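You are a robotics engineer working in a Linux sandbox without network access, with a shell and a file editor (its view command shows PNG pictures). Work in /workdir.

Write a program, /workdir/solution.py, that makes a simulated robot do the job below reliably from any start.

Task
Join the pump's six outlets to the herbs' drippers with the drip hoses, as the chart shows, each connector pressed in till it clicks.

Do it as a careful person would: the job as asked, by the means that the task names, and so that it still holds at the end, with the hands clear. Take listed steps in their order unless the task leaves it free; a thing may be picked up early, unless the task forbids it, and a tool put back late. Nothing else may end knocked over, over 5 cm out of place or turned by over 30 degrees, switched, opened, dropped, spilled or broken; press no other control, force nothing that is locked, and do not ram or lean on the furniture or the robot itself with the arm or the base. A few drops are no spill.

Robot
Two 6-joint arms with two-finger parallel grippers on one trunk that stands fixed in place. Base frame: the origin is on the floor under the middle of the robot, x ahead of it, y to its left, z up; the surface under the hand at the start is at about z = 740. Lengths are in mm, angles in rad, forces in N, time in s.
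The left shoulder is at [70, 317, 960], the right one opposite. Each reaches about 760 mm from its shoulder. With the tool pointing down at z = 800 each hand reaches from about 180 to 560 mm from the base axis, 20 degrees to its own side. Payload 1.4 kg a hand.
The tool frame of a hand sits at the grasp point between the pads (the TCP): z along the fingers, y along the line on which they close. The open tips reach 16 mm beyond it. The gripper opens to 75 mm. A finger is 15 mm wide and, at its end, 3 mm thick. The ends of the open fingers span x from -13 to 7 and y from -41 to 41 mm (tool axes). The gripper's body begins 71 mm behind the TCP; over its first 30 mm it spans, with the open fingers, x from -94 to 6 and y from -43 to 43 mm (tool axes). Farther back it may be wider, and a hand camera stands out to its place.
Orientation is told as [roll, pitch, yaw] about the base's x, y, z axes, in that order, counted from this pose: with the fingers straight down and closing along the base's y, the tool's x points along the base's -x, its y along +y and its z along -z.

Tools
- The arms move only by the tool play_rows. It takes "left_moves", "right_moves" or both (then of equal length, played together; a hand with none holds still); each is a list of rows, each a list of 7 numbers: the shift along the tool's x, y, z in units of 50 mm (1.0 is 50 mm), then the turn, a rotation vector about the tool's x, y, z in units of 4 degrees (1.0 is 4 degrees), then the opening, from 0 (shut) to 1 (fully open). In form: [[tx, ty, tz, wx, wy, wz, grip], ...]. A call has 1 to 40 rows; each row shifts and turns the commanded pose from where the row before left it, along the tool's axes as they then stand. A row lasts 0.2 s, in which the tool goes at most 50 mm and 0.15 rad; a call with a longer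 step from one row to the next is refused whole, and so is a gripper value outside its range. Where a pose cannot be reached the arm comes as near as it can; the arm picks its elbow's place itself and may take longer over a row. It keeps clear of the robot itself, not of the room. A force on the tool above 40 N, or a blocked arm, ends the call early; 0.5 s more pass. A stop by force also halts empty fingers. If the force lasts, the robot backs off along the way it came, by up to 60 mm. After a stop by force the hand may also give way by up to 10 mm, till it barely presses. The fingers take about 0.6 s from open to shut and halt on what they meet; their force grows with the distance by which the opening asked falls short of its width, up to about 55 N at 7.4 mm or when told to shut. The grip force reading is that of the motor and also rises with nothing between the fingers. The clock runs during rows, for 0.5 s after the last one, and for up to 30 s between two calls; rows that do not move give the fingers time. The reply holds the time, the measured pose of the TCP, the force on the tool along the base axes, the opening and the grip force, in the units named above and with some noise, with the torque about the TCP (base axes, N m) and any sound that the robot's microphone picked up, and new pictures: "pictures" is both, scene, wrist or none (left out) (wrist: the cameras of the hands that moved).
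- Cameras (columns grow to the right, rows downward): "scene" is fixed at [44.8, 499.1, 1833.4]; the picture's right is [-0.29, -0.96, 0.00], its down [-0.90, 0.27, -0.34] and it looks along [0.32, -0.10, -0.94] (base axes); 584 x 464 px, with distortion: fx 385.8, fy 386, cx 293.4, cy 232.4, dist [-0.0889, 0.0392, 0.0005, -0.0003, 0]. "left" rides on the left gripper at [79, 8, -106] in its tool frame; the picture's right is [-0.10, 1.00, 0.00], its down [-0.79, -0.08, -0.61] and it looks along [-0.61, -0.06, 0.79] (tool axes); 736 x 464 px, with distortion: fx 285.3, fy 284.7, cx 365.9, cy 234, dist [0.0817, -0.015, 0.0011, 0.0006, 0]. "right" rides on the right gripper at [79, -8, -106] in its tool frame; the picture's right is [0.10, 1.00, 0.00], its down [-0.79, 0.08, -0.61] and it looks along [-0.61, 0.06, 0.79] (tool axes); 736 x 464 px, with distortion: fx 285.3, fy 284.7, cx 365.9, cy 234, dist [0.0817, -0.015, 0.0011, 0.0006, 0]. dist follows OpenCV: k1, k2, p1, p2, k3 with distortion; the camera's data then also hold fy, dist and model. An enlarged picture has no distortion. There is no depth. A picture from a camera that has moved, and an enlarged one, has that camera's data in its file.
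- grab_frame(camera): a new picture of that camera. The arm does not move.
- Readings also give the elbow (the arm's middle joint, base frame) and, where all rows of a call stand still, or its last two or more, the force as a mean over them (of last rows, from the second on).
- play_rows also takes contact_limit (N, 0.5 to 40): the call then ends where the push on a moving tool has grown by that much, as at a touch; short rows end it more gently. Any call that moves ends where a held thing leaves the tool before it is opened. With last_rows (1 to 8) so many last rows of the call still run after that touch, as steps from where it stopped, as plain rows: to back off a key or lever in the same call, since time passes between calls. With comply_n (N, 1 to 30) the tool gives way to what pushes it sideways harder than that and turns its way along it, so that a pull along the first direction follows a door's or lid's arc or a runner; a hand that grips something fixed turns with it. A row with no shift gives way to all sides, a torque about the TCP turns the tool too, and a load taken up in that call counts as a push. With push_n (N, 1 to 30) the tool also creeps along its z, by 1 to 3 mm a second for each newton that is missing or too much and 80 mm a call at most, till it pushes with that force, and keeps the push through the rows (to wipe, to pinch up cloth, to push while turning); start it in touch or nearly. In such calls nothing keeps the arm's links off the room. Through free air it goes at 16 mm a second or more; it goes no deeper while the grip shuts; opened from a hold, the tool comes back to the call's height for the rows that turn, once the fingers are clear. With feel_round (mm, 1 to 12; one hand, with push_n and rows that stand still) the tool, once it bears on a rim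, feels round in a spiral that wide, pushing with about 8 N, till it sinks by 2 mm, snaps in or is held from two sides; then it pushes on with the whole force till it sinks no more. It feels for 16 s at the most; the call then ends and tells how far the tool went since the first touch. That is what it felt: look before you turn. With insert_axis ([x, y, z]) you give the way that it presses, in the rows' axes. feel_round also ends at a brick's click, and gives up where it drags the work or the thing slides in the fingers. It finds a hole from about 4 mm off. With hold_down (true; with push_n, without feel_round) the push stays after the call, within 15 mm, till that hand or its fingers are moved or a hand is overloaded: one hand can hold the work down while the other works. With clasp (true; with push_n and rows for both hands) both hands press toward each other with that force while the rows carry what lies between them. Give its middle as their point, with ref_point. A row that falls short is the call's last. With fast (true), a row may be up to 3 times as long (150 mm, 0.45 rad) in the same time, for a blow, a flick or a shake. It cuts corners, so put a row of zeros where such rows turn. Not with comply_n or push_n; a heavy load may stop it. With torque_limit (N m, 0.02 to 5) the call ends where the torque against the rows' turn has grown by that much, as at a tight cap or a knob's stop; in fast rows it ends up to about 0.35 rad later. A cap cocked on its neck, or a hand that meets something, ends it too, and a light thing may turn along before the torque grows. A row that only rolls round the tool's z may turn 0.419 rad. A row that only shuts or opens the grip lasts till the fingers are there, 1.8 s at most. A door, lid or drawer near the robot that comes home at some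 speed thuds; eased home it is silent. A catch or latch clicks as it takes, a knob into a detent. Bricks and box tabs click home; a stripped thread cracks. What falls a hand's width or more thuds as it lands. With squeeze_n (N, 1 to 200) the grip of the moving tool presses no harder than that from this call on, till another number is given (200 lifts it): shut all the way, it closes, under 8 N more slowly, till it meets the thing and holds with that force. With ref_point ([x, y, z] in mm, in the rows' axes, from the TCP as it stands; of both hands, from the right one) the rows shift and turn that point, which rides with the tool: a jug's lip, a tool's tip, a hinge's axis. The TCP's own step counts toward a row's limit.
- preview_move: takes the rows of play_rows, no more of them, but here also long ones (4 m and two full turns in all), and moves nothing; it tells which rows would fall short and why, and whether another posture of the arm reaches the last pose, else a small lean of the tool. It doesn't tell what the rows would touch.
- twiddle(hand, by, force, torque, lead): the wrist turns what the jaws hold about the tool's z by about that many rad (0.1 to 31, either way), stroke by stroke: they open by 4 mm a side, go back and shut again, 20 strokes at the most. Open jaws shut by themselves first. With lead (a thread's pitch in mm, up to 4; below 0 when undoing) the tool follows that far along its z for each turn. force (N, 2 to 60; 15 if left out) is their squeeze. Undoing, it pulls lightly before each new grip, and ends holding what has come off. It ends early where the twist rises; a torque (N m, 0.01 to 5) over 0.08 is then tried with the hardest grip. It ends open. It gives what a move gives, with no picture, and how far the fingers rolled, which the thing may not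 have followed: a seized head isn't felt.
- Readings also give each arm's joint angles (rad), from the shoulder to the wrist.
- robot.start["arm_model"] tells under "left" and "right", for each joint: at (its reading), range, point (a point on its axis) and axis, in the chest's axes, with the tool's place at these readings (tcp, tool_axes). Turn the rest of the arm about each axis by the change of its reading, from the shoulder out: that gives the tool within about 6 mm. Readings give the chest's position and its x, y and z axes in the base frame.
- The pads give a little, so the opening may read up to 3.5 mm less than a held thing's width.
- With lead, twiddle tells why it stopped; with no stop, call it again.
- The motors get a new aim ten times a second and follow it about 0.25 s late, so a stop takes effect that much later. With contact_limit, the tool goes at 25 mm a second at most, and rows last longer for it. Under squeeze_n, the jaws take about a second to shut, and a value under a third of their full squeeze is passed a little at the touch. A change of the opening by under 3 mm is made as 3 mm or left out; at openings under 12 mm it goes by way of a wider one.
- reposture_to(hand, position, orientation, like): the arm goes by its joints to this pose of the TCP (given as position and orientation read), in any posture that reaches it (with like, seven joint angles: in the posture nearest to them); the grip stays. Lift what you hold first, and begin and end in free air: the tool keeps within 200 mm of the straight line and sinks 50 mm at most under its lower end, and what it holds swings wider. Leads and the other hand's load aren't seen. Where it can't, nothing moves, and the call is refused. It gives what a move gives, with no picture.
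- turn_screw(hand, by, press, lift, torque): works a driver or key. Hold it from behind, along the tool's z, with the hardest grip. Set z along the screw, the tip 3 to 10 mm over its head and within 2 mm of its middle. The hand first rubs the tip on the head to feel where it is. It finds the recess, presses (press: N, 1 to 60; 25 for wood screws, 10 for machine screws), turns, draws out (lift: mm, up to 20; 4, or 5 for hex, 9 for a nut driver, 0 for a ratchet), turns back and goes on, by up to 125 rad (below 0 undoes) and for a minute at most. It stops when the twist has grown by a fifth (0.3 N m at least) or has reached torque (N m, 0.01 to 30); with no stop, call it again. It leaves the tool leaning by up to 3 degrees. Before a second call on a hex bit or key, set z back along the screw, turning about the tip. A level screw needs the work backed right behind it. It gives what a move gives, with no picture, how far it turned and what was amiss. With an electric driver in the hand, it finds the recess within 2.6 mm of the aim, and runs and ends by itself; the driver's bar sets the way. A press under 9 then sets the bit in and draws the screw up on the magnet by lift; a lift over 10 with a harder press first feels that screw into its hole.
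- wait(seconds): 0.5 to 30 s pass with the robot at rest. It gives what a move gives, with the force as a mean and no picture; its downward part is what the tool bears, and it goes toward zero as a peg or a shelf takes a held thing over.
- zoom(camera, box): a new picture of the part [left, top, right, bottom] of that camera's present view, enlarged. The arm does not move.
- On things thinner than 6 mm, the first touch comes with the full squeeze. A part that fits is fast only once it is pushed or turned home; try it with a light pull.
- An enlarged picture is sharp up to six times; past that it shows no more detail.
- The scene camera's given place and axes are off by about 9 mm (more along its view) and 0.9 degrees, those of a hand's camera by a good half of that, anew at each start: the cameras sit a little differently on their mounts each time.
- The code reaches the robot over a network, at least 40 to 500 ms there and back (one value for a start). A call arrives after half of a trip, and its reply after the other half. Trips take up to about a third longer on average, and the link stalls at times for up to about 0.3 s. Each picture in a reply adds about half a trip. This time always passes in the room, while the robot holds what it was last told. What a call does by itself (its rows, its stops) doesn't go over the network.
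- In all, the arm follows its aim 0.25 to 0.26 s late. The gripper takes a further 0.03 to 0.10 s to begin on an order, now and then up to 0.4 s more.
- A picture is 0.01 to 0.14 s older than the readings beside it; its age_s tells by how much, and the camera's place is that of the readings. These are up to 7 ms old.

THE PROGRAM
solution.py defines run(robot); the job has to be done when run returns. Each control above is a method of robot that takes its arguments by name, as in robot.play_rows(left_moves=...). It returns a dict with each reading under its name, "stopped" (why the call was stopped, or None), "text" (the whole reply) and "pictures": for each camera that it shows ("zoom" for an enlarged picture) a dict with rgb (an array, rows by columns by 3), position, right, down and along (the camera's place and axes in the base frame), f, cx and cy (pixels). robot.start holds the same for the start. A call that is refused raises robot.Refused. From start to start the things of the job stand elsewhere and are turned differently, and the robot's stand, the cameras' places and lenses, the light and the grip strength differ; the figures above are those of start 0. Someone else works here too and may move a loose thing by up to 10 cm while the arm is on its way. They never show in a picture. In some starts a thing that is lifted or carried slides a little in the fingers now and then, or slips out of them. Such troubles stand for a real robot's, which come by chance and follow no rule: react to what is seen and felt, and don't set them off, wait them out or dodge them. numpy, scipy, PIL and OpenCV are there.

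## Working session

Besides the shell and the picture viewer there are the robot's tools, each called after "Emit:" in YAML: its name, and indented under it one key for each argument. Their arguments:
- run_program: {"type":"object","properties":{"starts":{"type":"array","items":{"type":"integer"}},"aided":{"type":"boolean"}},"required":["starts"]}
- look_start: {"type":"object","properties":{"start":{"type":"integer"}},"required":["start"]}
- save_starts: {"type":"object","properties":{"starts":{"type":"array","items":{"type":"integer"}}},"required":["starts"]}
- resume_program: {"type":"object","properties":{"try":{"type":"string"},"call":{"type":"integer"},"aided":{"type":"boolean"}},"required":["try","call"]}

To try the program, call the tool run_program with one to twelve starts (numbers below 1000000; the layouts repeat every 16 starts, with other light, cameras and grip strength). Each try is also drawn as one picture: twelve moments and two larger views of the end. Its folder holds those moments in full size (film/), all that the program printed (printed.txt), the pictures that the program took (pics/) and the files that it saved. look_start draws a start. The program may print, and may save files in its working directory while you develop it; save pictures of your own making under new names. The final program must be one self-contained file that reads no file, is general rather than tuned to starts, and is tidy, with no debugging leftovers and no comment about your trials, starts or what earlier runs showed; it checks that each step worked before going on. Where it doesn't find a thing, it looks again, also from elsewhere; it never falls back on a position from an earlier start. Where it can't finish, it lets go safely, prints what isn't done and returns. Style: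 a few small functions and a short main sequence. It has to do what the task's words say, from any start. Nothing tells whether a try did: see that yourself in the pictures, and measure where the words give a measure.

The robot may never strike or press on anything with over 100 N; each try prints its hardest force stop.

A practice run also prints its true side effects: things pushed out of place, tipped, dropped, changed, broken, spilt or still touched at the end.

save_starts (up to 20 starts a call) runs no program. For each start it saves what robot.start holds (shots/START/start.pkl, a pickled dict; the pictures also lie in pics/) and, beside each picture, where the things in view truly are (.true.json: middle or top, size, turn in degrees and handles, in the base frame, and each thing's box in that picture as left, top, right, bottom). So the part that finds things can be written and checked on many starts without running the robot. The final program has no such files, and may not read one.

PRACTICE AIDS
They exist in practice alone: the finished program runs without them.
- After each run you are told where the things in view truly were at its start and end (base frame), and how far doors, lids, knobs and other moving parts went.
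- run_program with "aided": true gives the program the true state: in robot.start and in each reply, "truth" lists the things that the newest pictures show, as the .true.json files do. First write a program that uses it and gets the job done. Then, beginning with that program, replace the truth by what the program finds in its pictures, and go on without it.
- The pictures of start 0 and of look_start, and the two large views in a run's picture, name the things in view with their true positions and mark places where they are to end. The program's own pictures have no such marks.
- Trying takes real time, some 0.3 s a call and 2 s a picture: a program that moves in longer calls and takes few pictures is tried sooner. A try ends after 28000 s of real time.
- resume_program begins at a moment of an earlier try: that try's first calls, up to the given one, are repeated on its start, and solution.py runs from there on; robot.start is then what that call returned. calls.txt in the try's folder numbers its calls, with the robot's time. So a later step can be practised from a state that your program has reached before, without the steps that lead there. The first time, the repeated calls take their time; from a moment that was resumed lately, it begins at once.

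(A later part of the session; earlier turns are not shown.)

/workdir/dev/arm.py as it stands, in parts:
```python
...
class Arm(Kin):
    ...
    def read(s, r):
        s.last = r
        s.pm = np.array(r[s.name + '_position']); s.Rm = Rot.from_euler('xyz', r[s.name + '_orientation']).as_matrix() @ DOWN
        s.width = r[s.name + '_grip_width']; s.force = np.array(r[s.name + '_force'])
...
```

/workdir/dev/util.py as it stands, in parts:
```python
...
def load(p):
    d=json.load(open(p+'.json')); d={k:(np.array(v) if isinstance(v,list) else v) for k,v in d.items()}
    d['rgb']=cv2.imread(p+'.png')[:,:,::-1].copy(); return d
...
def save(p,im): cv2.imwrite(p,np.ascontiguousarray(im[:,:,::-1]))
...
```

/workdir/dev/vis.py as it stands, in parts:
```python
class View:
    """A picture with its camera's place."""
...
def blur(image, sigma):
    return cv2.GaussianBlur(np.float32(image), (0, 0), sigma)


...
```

```bash
cd /workdir && ls -la . dev runs && cat dev/arm.py
```

```text
.:
total 48
drwxr-xr-x  8 agent agent 4096 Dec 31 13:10 .
drwxr-xr-x 22 root  root  4096 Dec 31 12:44 ..
drwxr-xr-x  2 agent agent 4096 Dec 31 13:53 dev
drwxr-xr-x  2 agent agent 4096 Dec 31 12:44 pics
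drwxr-xr-x 17 agent agent 4096 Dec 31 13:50 runs
drwxr-xr-x 18 agent agent 4096 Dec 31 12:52 shots
-rw-r--r--  1 agent agent 5830 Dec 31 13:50 solution.py
drwxr-xr-x  3 agent agent 4096 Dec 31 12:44 start0
drwxr-xr-x  2 agent agent 4096 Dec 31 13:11 tmp

dev:
total 80
drwxr-xr-x 2 agent agent 4096 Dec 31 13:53 .
drwxr-xr-x 8 agent agent 4096 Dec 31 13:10 ..
-rw-r--r-- 1 agent agent 4319 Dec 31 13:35 arm.py
-rw-r--r-- 1 agent agent 1722 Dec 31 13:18 ba0.py
-rw-r--r-- 1 agent agent  701 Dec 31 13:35 dbg.py
-rw-r--r-- 1 agent agent 1272 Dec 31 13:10 e1.py
-rw-r--r-- 1 agent agent  926 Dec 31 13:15 e2.py
-rw-r--r-- 1 agent agent 1095 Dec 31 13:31 e3.py
-rw-r--r-- 1 agent agent 1040 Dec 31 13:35 e4.py
-rw-r--r-- 1 agent agent 1319 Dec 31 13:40 e5.py
-rw-r--r-- 1 agent agent  797 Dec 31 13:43 e6.py
-rw-r--r-- 1 agent agent  810 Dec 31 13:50 e7.py
-rw-r--r-- 1 agent agent 1491 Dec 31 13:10 kin.py
-rw-r--r-- 1 agent agent  575 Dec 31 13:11 mont.py
-rw-r--r-- 1 agent agent  573 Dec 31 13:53 t1.py
-rw-r--r-- 1 agent agent  555 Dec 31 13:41 t_ik.py
-rw-r--r-- 1 agent agent  686 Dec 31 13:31 t_tip.py
-rw-r--r-- 1 agent agent 1568 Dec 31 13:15 util.py
-rw-r--r-- 1 agent agent 3244 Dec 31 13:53 vis.py

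runs:
total 68
drwxr-xr-x 17 agent agent 4096 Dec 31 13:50 .
drwxr-xr-x  8 agent agent 4096 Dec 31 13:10 ..
drwxr-xr-x  4 agent agent 4096 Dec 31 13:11 002_start3
drwxr-xr-x  4 agent agent 4096 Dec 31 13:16 003_start3
drwxr-xr-x  4 agent agent 4096 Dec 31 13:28 004_start3
drwxr-xr-x  4 agent agent 4096 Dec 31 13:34 005_start3
drwxr-xr-x  4 agent agent 4096 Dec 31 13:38 006_start3
drwxr-xr-x  4 agent agent 4096 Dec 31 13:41 007_start3
drwxr-xr-x  4 agent agent 4096 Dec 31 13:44 008_start3
drwxr-xr-x  4 agent agent 4096 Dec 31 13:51 009_start0
drwxr-xr-x  4 agent agent 4096 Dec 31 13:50 009_start1
drwxr-xr-x  4 agent agent 4096 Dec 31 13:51 009_start11
drwxr-xr-x  4 agent agent 4096 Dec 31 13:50 009_start12
drwxr-xr-x  4 agent agent 4096 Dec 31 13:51 009_start6
drwxr-xr-x  4 agent agent 4096 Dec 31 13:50 009_start7
drwxr-xr-x  4 agent agent 4096 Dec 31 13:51 009_start8
drwxr-xr-x  4 agent agent 4096 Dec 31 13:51 009_start9
import cv2
import numpy as np
from scipy.optimize import least_squares
from scipy.spatial.transform import Rotation as Rot

UP = np.array([0.0, 0.0, 1.0])
DOWN = np.diag([-1.0, 1.0, -1.0])
def rv(v): return Rot.from_rotvec(v).as_matrix()
def rlog(R): return Rot.from_matrix(R).as_rotvec()
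def unit(v): return np.asarray(v, float) / np.linalg.norm(v)
def ori(yaw, tilt=0, lean=0):
    """yaw 0: camera toward the robot; tilt>0: camera on top"""
    return Rot.from_euler('ZXY', [yaw, lean, tilt], degrees=True).as_matrix() @ DOWN

class Kin:
    def __init__(s, m, chest):
        P = np.array(m['point']) + chest; A = np.array(m['axis']); q = np.array(m['at'])
        R = np.array(m['tool_axes']).T
        s.sign = np.sign(A[0, 2]); s.base = np.r_[P[0, :2], P[1, 2]]
        s.r0 = np.linalg.norm(P[1] - s.base)
        W = P[6] + A[6] * (A[6] @ (P[5] - P[6]))
        s.L = [np.linalg.norm(v) for v in (P[3] - P[1], P[4] - P[3], W - P[4])]
        s.crank = q[1] + q[3] - np.arccos((P[4, 2] - P[3, 2]) / s.L[1])
        s.w = R.T @ (W - np.array(m['tcp']) - chest)
        s.lo, s.hi = np.delete(np.array(m['range']), 2, 0).T
    def fk(s, q):
        a = np.array([q[1], q[1] + q[2] - s.crank, q[1] + q[2] + q[3]]); az = s.sign * q[0]
        r = s.r0 + np.sin(a) @ s.L
        R = rv(UP * az) @ Rot.from_euler('YXZ', [a[2], s.sign * (q[4] - np.pi / 2), s.sign * q[5]]).as_matrix()
        return s.base + [r * np.cos(az), r * np.sin(az), np.cos(a) @ s.L] - R @ s.w, R
    def ik(s, p, R):
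        W = p + R @ s.w - s.base; az = np.arctan2(W[1], W[0])
        th, ph, ps = Rot.from_matrix(rv(-UP * az) @ R).as_euler('YXZ'); th %= 2 * np.pi
        r, z = np.hypot(*W[:2]) - s.r0 - s.L[2] * np.sin(th), W[2] - s.L[2] * np.cos(th)
        c = (r * r + z * z - s.L[0] ** 2 - s.L[1] ** 2) / (2 * s.L[0] * s.L[1])
        e = np.arccos(np.clip(c, -1, 1))
        q1 = np.arctan2(r, z) - np.arctan2(s.L[1] * np.sin(e), s.L[0] + s.L[1] * np.cos(e))
        return np.array([s.sign * az, q1, e + s.crank, th - q1 - e - s.crank, np.pi / 2 + s.sign * ph, s.sign * ps])
    def margin(s, p, R):
        q = s.ik(np.asarray(p, float), R)
        return min((q - s.lo).min(), (s.hi - q).min(), q[2] - s.crank - 0.3)

    def jac(s, q):
        p, R = s.fk(q)
        cols = []
        for d in np.eye(6) * 1e-5:
            p2, R2 = s.fk(q + d); cols.append(np.r_[(p2 - p) / 1000, rlog(R2 @ R.T)] / 1e-5)
        return np.array(cols).T

class Arm(Kin):
    def __init__(s, robot, name):
        super().__init__(robot.start['arm_model'][name], np.array(robot.start['chest position']))
        s.robot, s.name = robot, name
        s.read(robot.start); s.p, s.R = s.pm, s.Rm; s.g = s.width
    def read(s, r):
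        s.last = r
        s.pm = np.array(r[s.name + '_position']); s.Rm = Rot.from_euler('xyz', r[s.name + '_orientation']).as_matrix() @ DOWN
        s.width = r[s.name + '_grip_width']; s.force = np.array(r[s.name + '_force'])
    def play(s, poses, **kw):
        kw.setdefault('pictures', 'none')
        for k in range(0, len(poses), 40):
            rows = []
            for p, R in poses[k:k + 40]:
                rows.append([*map(float, s.R.T @ (p - s.p) / 50), *map(float, np.degrees(rlog(s.R.T @ R)) / 4), float(np.clip(s.g / 75, 0, 1))])
                s.p, s.R = p, R
            r = s.robot.play_rows(**{s.name + '_moves': rows}, **kw); s.read(r)
            extra = [l for l in r['text'].split('\n') if not l.startswith(('left_', 'right_', 'chest', 'time', 'left joints', 'right joints'))]
            print(s.name[0], 't', r['time'], 'cmd', s.p.round(1), 'err', (s.pm - s.p).round(1), np.degrees(rlog(s.Rm @ s.R.T)).round(1), 'F', s.force, 'w', s.width, (r['stopped'] or '')[:90], [e for e in extra if e != r['stopped']] or '')
            if r['stopped'] or np.linalg.norm(s.pm - s.p) > 15:
                s.p, s.R = s.pm, s.Rm
                break
        return r
    def line(s, p, R=None, step=30, turn=0.12, **kw):
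        p = np.asarray(p, float); R = s.R if R is None else R; w = rlog(s.R.T @ R)
        n = int(max(1, np.ceil(np.linalg.norm(p - s.p) / step), np.ceil(np.linalg.norm(w) / turn)))
        return s.play([(s.p + (p - s.p) * k / n, s.R @ rv(w * k / n)) for k in range(1, n + 1)], **kw)
    def grip(s, g, **kw):
        s.g = g
        return s.play([(s.p, s.R)] * 2, **kw)
```

```bash
cd /workdir && cat dev/vis.py dev/dbg.py dev/util.py dev/t1.py dev/mont.py
```

```text
class View:
    """A picture with its camera's place."""

    def __init__(s, pic, shift=0.0):
        s.rgb = np.ascontiguousarray(pic['rgb'], dtype=np.float32)
        s.pos = np.array(pic['position'], float) + shift
        s.R = Rot.from_matrix(np.array([pic['right'], pic['down'], pic['along']]).T).as_matrix()
        s.f = np.array([pic['f'], pic.get('fy', pic['f'])])
        s.c = np.array([pic['cx'], pic['cy']])
        s.dist = np.array(pic.get('dist', np.zeros(5)), float)

    def project(s, P):
        X = (np.asarray(P, float) - s.pos) @ s.R
        xy = np.clip(X[..., :2] / np.maximum(X[..., 2:], 1e-3), -50, 50)
        x, y = xy[..., 0], xy[..., 1]
        k1, k2, p1, p2 = s.dist[:4]
        rr = np.minimum(x * x + y * y, 3.0)
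        k = 1 + k1 * rr + k2 * rr * rr + 2 * (p1 * y + p2 * x)
        return np.stack([x * k + p2 * rr, y * k + p1 * rr], -1) * s.f + s.c

    def rays(s, uv):
        xy = ((np.asarray(uv, float) - s.c) / s.f).reshape(-1, 1, 2)
        xy = cv2.undistortPoints(xy, np.eye(3), s.dist).reshape(-1, 2)
        d = np.c_[xy, np.ones(len(xy))] @ s.R.T
        return d / np.linalg.norm(d, axis=1, keepdims=True)

    def sample(s, P, image=None, outside=0.0):
        uv = s.project(P).astype(np.float32)
        return cv2.remap(s.rgb if image is None else image, uv[..., 0], uv[..., 1], cv2.INTER_LINEAR, borderValue=(outside,) * 3)


def blur(image, sigma):
    return cv2.GaussianBlur(np.float32(image), (0, 0), sigma)


def plane(origin, u, v, us, vs):
    """Grid of points: rows go along u, columns along v."""
    return np.asarray(origin, float) + np.multiply.outer(us, u)[:, None] + np.multiply.outer(vs, v)[None]


def find_socket(view, P, up, outlet, reach, hidden=None):
    """Middle of the socket's mouth near P, in the plane through P, and how well it matches."""
    away = P - view.pos
    pixel = np.linalg.norm(away) / view.f[0]
    step = max(0.12, pixel / 3)
    v = unit(np.cross(up, away)); u = np.cross(v, up)
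    n, m = int(6.5 / step), int(reach / step)
    span = np.arange(-n - m, n + m + 1) * step
    grid = plane(P, u, v, span, span)
    patch = np.log(view.sample(grid).mean(2) + 12)
    r = np.hypot(*np.mgrid[-n:n + 1, -n:n + 1]) * step
    model = blur(np.where(r < HOLE, 0, np.where(r < HOLE + 0.6, 1, 0.1 if outlet else 0.75)), 0.8 * pixel / step)
    seen = np.ones_like(patch) if hidden is None else 1 - view.sample(grid, np.float32(hidden))
    disc = np.float32(r < 6.5)
    def total(a, b): return cv2.matchTemplate(seen * a, disc * b, cv2.TM_CCORR).astype(float)
    patch -= patch.mean()
    count = total(1, 1) + 1e-3
    sp, sm = total(patch, 1), total(1, model)
    spread = (total(patch * patch, 1) - sp * sp / count + 1e-3 * count) * (total(1, model * model) - sm * sm / count)
    score = (total(patch, model) - sp * sm / count) / np.sqrt(np.maximum(spread, 1e-6)) * np.minimum(1, 1.6 * count / disc.sum())
    i, j = np.unravel_index(score[1:-1, 1:-1].argmax(), (2 * m - 1,) * 2)
    def peak(a): return np.clip((a[0] - a[2]) / min(2 * (a[0] + a[2] - 2 * a[1]), -1e-9), -1, 1)
    du, dv = i + 1 - m + peak(score[i:i + 3, j + 1]), j + 1 - m + peak(score[i + 1, j:j + 3])
    return P + step * (du * u + dv * v), score[i + 1, j + 1]
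HOLE = 2.7
def szoom(robot, P, half=60):
    c = SCENE[0]
    X = np.array([c['right'], c['down'], c['along']]) @ (np.array(P, float) - c['position'])
    K = np.array([[c['f'], 0, c['cx']], [0, c['fy'], c['cy']], [0, 0, 1.]])
    u, v = cv2.projectPoints(X[None], np.zeros(3), np.zeros(3), K, np.array(c['dist'], float))[0].ravel()
    h = half * c['f'] / X[2]
    try: return robot.zoom(camera='scene', box=[int(max(0, u - h * 1.25)), int(max(0, v - h)), int(min(584, u + h * 1.25)), int(min(464, v + h))])
    except robot.Refused as e: print('szoom', e)
SCENE = []
def tr(r): print('   truth', [(t['centre'],t['tilt'] if 'tilt' in t else 0) for t in r.get('truth',[]) if t['centre'][2]>770 and 'size' in t])
import json,cv2,numpy as np,pickle,sys
sys.path.insert(0,'/workdir/dev')
from kin import *
def load(p):
    d=json.load(open(p+'.json')); d={k:(np.array(v) if isinstance(v,list) else v) for k,v in d.items()}
    d['rgb']=cv2.imread(p+'.png')[:,:,::-1].copy(); return d
def KD(c): return np.array([[c['f'],0,c['cx']],[0,c.get('fy',c['f']),c['cy']],[0,0,1.]]),np.array(c.get('dist',np.zeros(5)),float)
def CR(c): return np.array([c['right'],c['down'],c['along']]).T
def proj(c,P):
    P=np.asarray(P,float); X=(P.reshape(-1,3)-c['position'])@CR(c); K,D=KD(c)
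    return cv2.projectPoints(X,np.zeros(3),np.zeros(3),K,D)[0].reshape(P.shape[:-1]+(2,))
def ray(c,uv):
    K,D=KD(c); x=cv2.undistortPoints(np.array(uv,float).reshape(-1,1,2),K,D).reshape(-1,2)
    d=np.c_[x,np.ones(len(x))]@CR(c).T; return d/np.linalg.norm(d,axis=1)[:,None]
def ortho(c,o,u,v,ur,vr,s):
    a,b=np.meshgrid(np.arange(ur[0],ur[1],1/s),np.arange(vr[0],vr[1],1/s))
    m=proj(c,np.array(o)+a[...,None]*np.array(u)+b[...,None]*np.array(v)).astype(np.float32)
    return cv2.remap(c['rgb'],m[...,0],m[...,1],cv2.INTER_CUBIC)
def grid(im,ur,vr,s,st=20):
    im=im.copy()
    for a in range(-1000,1000,st):
        if ur[0]<=a<ur[1]: x=int((a-ur[0])*s); im[::4,x]=(255,0,0); cv2.putText(im,str(a),(x+1,10),0,.35,(255,255,0))
        if vr[0]<=a<vr[1]: y=int((a-vr[0])*s); im[y,::4]=(255,0,0); cv2.putText(im,str(a),(0,y-1),0,.35,(255,255,0))
    return im
def save(p,im): cv2.imwrite(p,np.ascontiguousarray(im[:,:,::-1]))
def start(i): return pickle.load(open(f'/workdir/shots/{i}/start.pkl','rb'))
import glob,json
exec(open('/workdir/dev/arm.py').read()); exec(open('/workdir/dev/vis.py').read())
from util import load,save
np.set_printoptions(precision=2,suppress=True,linewidth=170)
for f in sorted(glob.glob('/workdir/runs/008_start3/pics/*zoom.png'))[3:]:
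    v=View(load(f[:-4])); P,s=find_socket(v,np.array([350,343,796.5]),UP,True,14); print(P,round(s,2))
r=np.arange(0,10,.15); A=np.linspace(-2.2,1.5,60)
g=v.sample(P+r[:,None,None]*np.stack([np.cos(A),np.sin(A),0*A],-1)).mean((1,2)); print(' '.join(f'{a:.2f}:{b:.0f}' for a,b in zip(r,g) if 2.2<a<4 or a>7.4))
import sys,cv2,numpy as np
out,cols,w=sys.argv[1],int(sys.argv[2]),int(sys.argv[3]); fs=sys.argv[4:]
ims=[]
for f in fs:
    im=cv2.imread(f); h=int(w*464/736); s=min(w/im.shape[1],h/im.shape[0])
    im=cv2.resize(im,None,fx=s,fy=s,interpolation=cv2.INTER_AREA if s<1 else cv2.INTER_CUBIC)[:h,:w]
    c=np.zeros((h,w,3),np.uint8); c[:im.shape[0],:im.shape[1]]=im
    cv2.putText(c,f.split('/')[-1][:-4],(4,14),0,.45,(0,255,255),1); ims.append(c)
while len(ims)%cols: ims.append(ims[0]*0)
cv2.imwrite(out,np.vstack([np.hstack(ims[k:k+cols]) for k in range(0,len(ims),cols)]))
```

View /workdir/start0/pics/000_scene.png

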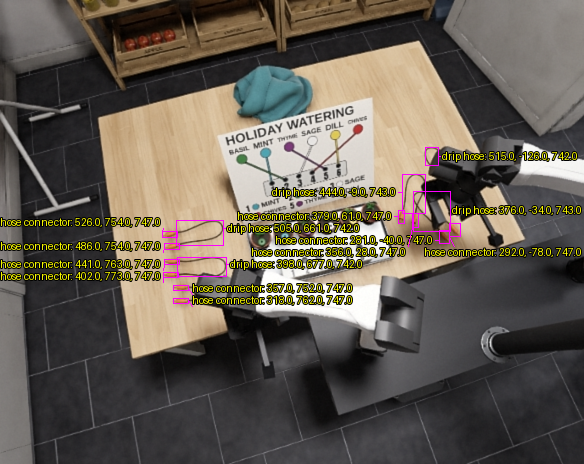

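```bash
cd /workdir && ls runs/009_start0/pics runs/005_start3/pics runs/008_start3/pics runs/003_start3/pics && cat dev/e2.py dev/e3.py dev/e4.py dev/e5.py dev/e6.py dev/e7.py && cat runs/005_start3/printed.txt | cut -c1-250 | head -60; python3 dev/mont.py tmp/m.jpg 3 620 runs/009_start0/pics/*.png
```

```text
runs/003_start3/pics:
000_left.json
000_left.png
000_right.json
000_right.png
000_scene.json
000_scene.png
001_left.json
001_left.png
002_zoom.json
002_zoom.png
003_left.json
003_left.png
004_zoom.json
004_zoom.png
005_left.json
005_left.png
007_zoom.json
007_zoom.png
008_left.json
008_left.png
009_zoom.json
009_zoom.png
010_left.json
010_left.png
011_zoom.json
011_zoom.png
012_left.json
012_left.png
014_zoom.json
014_zoom.png
016_left.json
016_left.png
017_left.json
017_left.png
019_zoom.json
019_zoom.png

runs/005_start3/pics:
000_left.json
000_left.png
000_right.json
000_right.png
000_scene.json
000_scene.png
012_left.json
012_left.png
012_scene.json
012_scene.png
013_zoom.json
013_zoom.png
014_zoom.json
014_zoom.png
015_left.json
015_left.png
015_scene.json
015_scene.png
016_zoom.json
016_zoom.png
017_zoom.json
017_zoom.png
018_left.json
018_left.png
018_scene.json
018_scene.png
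019_zoom.json
019_zoom.png
020_zoom.json
020_zoom.png

runs/008_start3/pics:
000_left.json
000_left.png
000_right.json
000_right.png
000_scene.json
000_scene.png
001_left.json
001_left.png
002_zoom.json
002_zoom.png
003_left.json
003_left.png
004_zoom.json
004_zoom.png
005_left.json
005_left.png
007_zoom.json
007_zoom.png
008_left.json
008_left.png
013_zoom.json
013_zoom.png
017_zoom.json
017_zoom.png
022_zoom.json
022_zoom.png
027_zoom.json
027_zoom.png
031_zoom.json
031_zoom.png
036_zoom.json
036_zoom.png
041_zoom.json
041_zoom.png
046_zoom.json
046_zoom.png

runs/009_start0/pics:
000_left.json
000_left.png
000_right.json
000_right.png
000_scene.json
000_scene.png
001_right.json
001_right.png
002_zoom.json
002_zoom.png
004_zoom.json
004_zoom.png
005_right.json
005_right.png
007_left.json
007_left.png
008_left.json
008_left.png
009_left.json
009_left.png
011_zoom.json
011_zoom.png
013_zoom.json
013_zoom.png
014_left.json
014_left.png
def run(robot):
    s=robot.start
    p,R=pose_of(s,'left')
    def go(p1,R1,g=1,pic='none'):
        nonlocal p,R
        p1=np.array(p1,float)
        r=robot.play_rows(left_moves=rows_between(p,R,p1,R1,g),pictures=pic)
        p,R=p1,R1
        pm,Rm=pose_of(r,'left')
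        print('cmd',p1,'err',(pm-p1).round(1),np.degrees(rlog(Rm@R1.T)).round(1),r['left_joint angles'])
        return r
    def ori(yaw,pitch,roll=0): return Rot.from_euler('xyz',np.radians([roll,pitch,yaw])).as_matrix()@DOWN
    for P,O in [((400,330,960),ori(0,10)),((400,400,900),ori(0,10)),((400,250,900),ori(0,10)),((330,330,880),ori(0,-25)),((380,470,880),ori(0,0,-30)),((380,150,880),ori(0,0,30))]:
        go(P,O,0,'wrist')
        robot.zoom(camera='left',box=[150,0,550,250])
    go((380,330,960),DOWN,0)
    go((400,620,900),ori(40,0),0,'wrist')
    go((420,680,820),ori(60,-20),1,'wrist')
    robot.zoom(camera='left',box=[200,50,520,250])
def tr(r): print([(t['centre'],t['tilt'] if 'tilt' in t else 0) for t in r['truth'] if t['centre'][2]>770 and 'size' in t])
def run(robot):
    SCENE.append(robot.start['pictures']['scene'])
    L=Arm(robot,'left'); L.g=30
    a=unit([np.cos(np.radians(102)),np.sin(np.radians(102)),0]); c=np.array([386,705,747.])
    R=ori(-68,33); P=c-14*a+[0,0,10.5]
    L.line((300,600,900),ori(-60,20))
    L.line(P+30*UP,R)
    L.line(P-12*UP,R,step=4,contact_limit=6)
    L.line(L.p+1*UP)
    L.grip(0)
    L.line(P+60*UP,R)
    L.line((330,600,900),ori(0,-20))
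    L.line((300,600,870),ori(20,-57))
    L.line((346,382,850),ori(0,-57))
    tr(L.line((346,382,812),ori(0,-57),pictures='both')); szoom(robot,L.p,30)
    robot.zoom(camera='left',box=[286,130,446,250])
    tr(L.line((346,382,790),ori(0,-57),step=3,contact_limit=5,pictures='both')); szoom(robot,L.p,30)
    robot.zoom(camera='left',box=[286,130,446,250])
    tr(L.play([(L.p,L.R)]*3,push_n=25,feel_round=6,insert_axis=[float(x) for x in L.R.T@-UP],pictures='both')); szoom(robot,L.p,30)
    robot.zoom(camera='left',box=[286,130,446,250])
def run(robot):
    np.set_printoptions(precision=3,suppress=True,linewidth=170)
    print(list(robot.start.keys()))
    SCENE.append(robot.start['pictures']['scene'])
    L=Arm(robot,'left'); L.g=0
    L.p,L.R=np.array([346,382,812.]),ori(0,-57)
    tr(L.line((342.5,382.3,811),pictures='scene')); szoom(robot,L.p-12*UP,25)
    tr(L.line((342,382.3,802),step=2,pictures='scene')); szoom(robot,L.p-12*UP,25)
    K=np.array([80,80,80,10,10,10.])
    p0,R0=L.p,L.R; q0=L.ik(p0,R0); J=L.jac(q0)
    for F in (3,6,9,12,16,20,25,30):
        f=-UP*F; w=np.r_[f,np.cross([0.010,0,0],f)]
        qc=q0+J.T@w/K
        r=L.line(*L.fk(qc),step=3,pictures='scene'); tr(r)
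        q=np.delete(r['left_joint angles'],2)
        print(F,'dq',qc-q,'tau',-L.jac(q).T@np.r_[r['left_force'],r['left_wrist_torque']],'moved',L.pm-p0,np.degrees(rlog(L.Rm@R0.T)))
        if F in (6,12,30): szoom(robot,p0-12*UP,25)
        if r['stopped']: break
    tr(L.line(p0-6*UP,R0,step=10,pictures='scene'))
    tr(L.grip(25,pictures='scene')); szoom(robot,p0-12*UP,25)
def run(robot):
    np.set_printoptions(precision=3,suppress=True,linewidth=170)
    SCENE.append(robot.start['pictures']['scene'])
    L=Arm(robot,'left'); R=Arm(robot,'right'); L.g=14; R.g=4
    R.line((330,-100,1000),ori(40,-60))
    R.line((330,80,1000),ori(70,-115)); print(R.margin(R.p,R.R))
    L.line((330,200,1100),ori(0,-15))
    L.line((330,80,1070),ori(0,-15))
    for dz in (20,30,40,50,60,80):
        d=L.R.T@(-UP*dz)/50
        print(dz,robot.preview_move(left_moves=[[*map(float,d),0,0,0,.2]])['text'][:300])
    for z in (1045,1035,1025):
        L.line((330,80,z),step=3); szoom(robot,R.p,50)
    robot.grab_frame(camera='scene'); robot.grab_frame(camera='left'); robot.grab_frame(camera='right')
    L.line((330,80,1080)); L.g=0
    L.line((300,520,950),ori(20,-10))
    L.line((290,540,780),ori(20,-10))
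    p0,R0=np.array([290,540,757.]),L.R
    L.line(p0,step=5)
    K=np.array([80,80,80,10,10,10.]); q0=L.ik(p0,R0); J=L.jac(q0)
    for F in (0,4,8,12,16,20,20,20,12,4,0):
        qc=q0+J[:3].T@(-UP*F)/K
        r=L.line(*L.fk(qc),step=5)
        q=np.delete(r['left_joint angles'],2)
        print(F,'dq',qc-q,'tau',-L.jac(q).T@np.r_[r['left_force'],r['left_wrist_torque']],'moved',(L.pm-p0).round(1),np.degrees(rlog(L.Rm@R0.T)).round(1))
        if r['stopped']: break
    L.line(p0+40*UP,R0)
def run(robot):
    L=Arm(robot,'left'); L.g=60
    L.line((280,330,980),ori(0,0),pictures='wrist')
    robot.zoom(camera='left',box=[276,160,456,273])
    L.line((330,330,1000),ori(0,-25),pictures='wrist')
    robot.zoom(camera='left',box=[276,160,456,273])
    L.line((380,330,980),ori(0,-45),pictures='wrist')
    robot.zoom(camera='left',box=[276,160,456,273])
    P=np.array([350,343,850.]); R=ori(-20,-18)
    L.line(P,R,pictures='wrist')
    for d,eps in [((30,0,0),.01),((-30,0,0),.01),((0,30,0),.1),((0,-30,0),.1),((0,0,30),.3),((0,0,-20),.3),((0,-150,100),.01),((0,150,100),.01)]:
        L.line(P+d); L.line(P)
        print(eps)
        L.play([(P+UP*eps*k,R) for k in (1,2,3,2,1,0)])
        r=robot.zoom(camera='left',box=[306,90,426,166])
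    print({t['name'] for t in r['truth']})
def run(robot):
    import builtins
    L=Arm(robot,'left'); R=Arm(robot,'right')
    globals()['print']=lambda *a: builtins.print(*a) if a[-1] or a[-2] else None
    R.g=60
    R.line((300,-80,950),ori(10,0),pictures='wrist'); robot.zoom(camera='right',box=[276,150,456,263])
    R.line((260,-130,900),ori(40,10)); robot.zoom(camera='right',box=[276,150,456,263])
    R.g=0; R.line((330,-60,1000),ori(0,-15),pictures='wrist')
    L.g=0
    L.line((300,320,1030),ori(0,-15),pictures='wrist')
    L.line((370,320,1000),ori(0,-50),pictures='wrist')
    L.g=60
    L.line((300,540,930),ori(35,0),pictures='wrist'); robot.zoom(camera='left',box=[276,150,456,263])
    L.line((280,560,900),ori(60,5)); robot.zoom(camera='left',box=[276,150,456,263])
    L.g=0
    L.line((370,640,960),ori(45,-20),pictures='wrist')
l t 2.6 cmd [300. 600. 900.] err [-1.1 -0.8 -1.2] [-0.2  0.2  0.1] F [-3.  -0.4  0.5] w 29.6  
l t 4.5 cmd [388.9 691.3 787.5] err [-1.4  2.  -0.4] [-0.4 -0.1  0.2] F [-3.4 -2.5  1.6] w 29.6  
l t 7.2 cmd [388.9 691.3 745.5] err [-1.2  1.1 14.8] [0.9 0.9 0.1] F [1.7 1.1 0. ] w 29.6 stopped in row 10 (left hand): the force on the tool changed by as much as was asked; the commanded pose now lies on the row's line, as far along as the tool go
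l t 8.1 cmd [387.7 692.4 761.3] err [ 0.8 -0.2 -0.5] [-0.5 -0.6 -0.1] F [ 0.4 -0.3 -0.7] w 29.6  
l t 9.4 cmd [387.7 692.4 761.3] err [ 1.1 -0.3  0. ] [-0.6 -0.4 -0. ] F [-0.3 -0.2  0.3] w 13.0  
l t 10.4 cmd [388.9 691.3 817.5] err [ 0.2 -1.  -2.5] [-1.  -0.7  0.1] F [-0.6 -0.2 -1.6] w 13.0  
l t 13.7 cmd [330. 600. 900.] err [-1.6  1.5 -1.3] [-1.  -0.7 -0.3] F [2.4 3.  0.4] w 13.0  
l t 15.8 cmd [300. 600. 870.] err [-1.8  1.2 -0.9] [-0.9 -0.7  0.1] F [ 1.7  1.  -0.9] w 13.0  
l t 18.2 cmd [346. 382. 850.] err [-0.2 -0.1  1.6] [-1.  -0.8  0. ] F [ 0.2 -1.4 -3. ] w 13.0  
l t 19.3 cmd [346. 382. 812.] err [ 0.2 -0.9  2. ] [-1.1 -0.5  0.1] F [0.  0.6 1.7] w 13.0  
[([351.0, 383.0, 824.0], 3)]
l t 21.7 cmd [346. 382. 790.] err [ 1.6 -1.1 17. ] [-0.9 -1.  -0. ] F [-0.8  0.4 -2.1] w 13.0 stopped in row 6 (left hand): the force on the tool changed by as much as was asked; the commanded pose now lies on the row's line, as far along as the tool
[([352.0, 383.0, 818.0], 4)]
l t 41.1 cmd [347.6 380.9 807. ] err [ -1.7   1.  -11.4] [ 1.9 -6.7 -1.9] F [ 0.1 -2.7  8.6] w 13.0  ['the left tool went since the first touch: [-8.6, -2.7, -1.0]']
[([352.0, 382.0, 811.0], 11)]
```

View /workdir/tmp/m.jpg

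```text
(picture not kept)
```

```bash
cd /workdir && cat > dev/t2.py <<'EOF'
import glob,json
exec(open('/workdir/dev/arm.py').read()); exec(open('/workdir/dev/vis.py').read())
from util import load,save
np.set_printoptions(precision=2,suppress=True,linewidth=170)
out=[]
fs=[f'/workdir/runs/009_start{i}/pics/' for i in (0,1,6,7,8,9,11,12)]
fs=[sorted(glob.glob(f+'*zoom.png'))[1] for f in fs]+['/workdir/runs/003_start3/pics/019_zoom.png','/workdir/runs/005_start3/pics/014_zoom.png']
for f in fs:
    v=View(load(f[:-4])); L=np.log(blur(v.rgb,1)+20)
    a=L[...,0]-L[...,1]; b=L[...,1]-L[...,2]
    m=v.rgb[...,1]>80
    ta,tb=np.median(a[m]),np.median(b[m])
    o=a>ta+.25
    print(f[14:],'table',round(ta,2),round(tb,2),'orange',np.percentile(a[o],[10,50,90]) if o.any() else 0,np.percentile(b[o],[10,50,90]) if o.any() else 0)
    g=cv2.applyColorMap(np.uint8(np.clip((a-ta+.1)/.7*255,0,255)),cv2.COLORMAP_JET)[:,:,::-1]
    out.append(cv2.resize(np.hstack([np.uint8(v.rgb),g]),None,fx=.6,fy=.6,interpolation=cv2.INTER_AREA))
save('/workdir/tmp/m.jpg',np.vstack([np.hstack(out[k:k+2]) for k in range(0,10,2)]))
EOF
cd dev && python3 t2.py
```

```text
009_start0/pics/004_zoom.png table 0.16 0.21 orange [0.46 0.6  0.68] [0.42 0.56 0.64]
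009_start1/pics/004_zoom.png table 0.16 0.25 orange [0.42 0.49 0.6 ] [0.42 0.53 0.59]
009_start6/pics/004_zoom.png table 0.2 0.28 orange [0.47 0.58 0.7 ] [0.48 0.62 0.68]
009_start7/pics/004_zoom.png table 0.19 0.21 orange [0.46 0.57 0.7 ] [0.43 0.59 0.66]
009_start8/pics/004_zoom.png table 0.1 0.2 orange [0.43 0.58 0.66] [0.36 0.54 0.67]
009_start9/pics/004_zoom.png table 0.18 0.26 orange [0.44 0.51 0.59] [0.48 0.63 0.67]
009_start11/pics/004_zoom.png table 0.17 0.24 orange [0.53 0.64 0.7 ] [0.42 0.59 0.65]
009_start12/pics/004_zoom.png table 0.16 0.26 orange [0.43 0.52 0.78] [0.45 0.59 0.65]
003_start3/pics/019_zoom.png table 0.11 0.23 orange [0.44 0.61 0.71] [0.36 0.48 0.64]
005_start3/pics/014_zoom.png table -0.02 0.03 orange [0.29 0.46 0.62] [-0.38  0.19  0.47]
```

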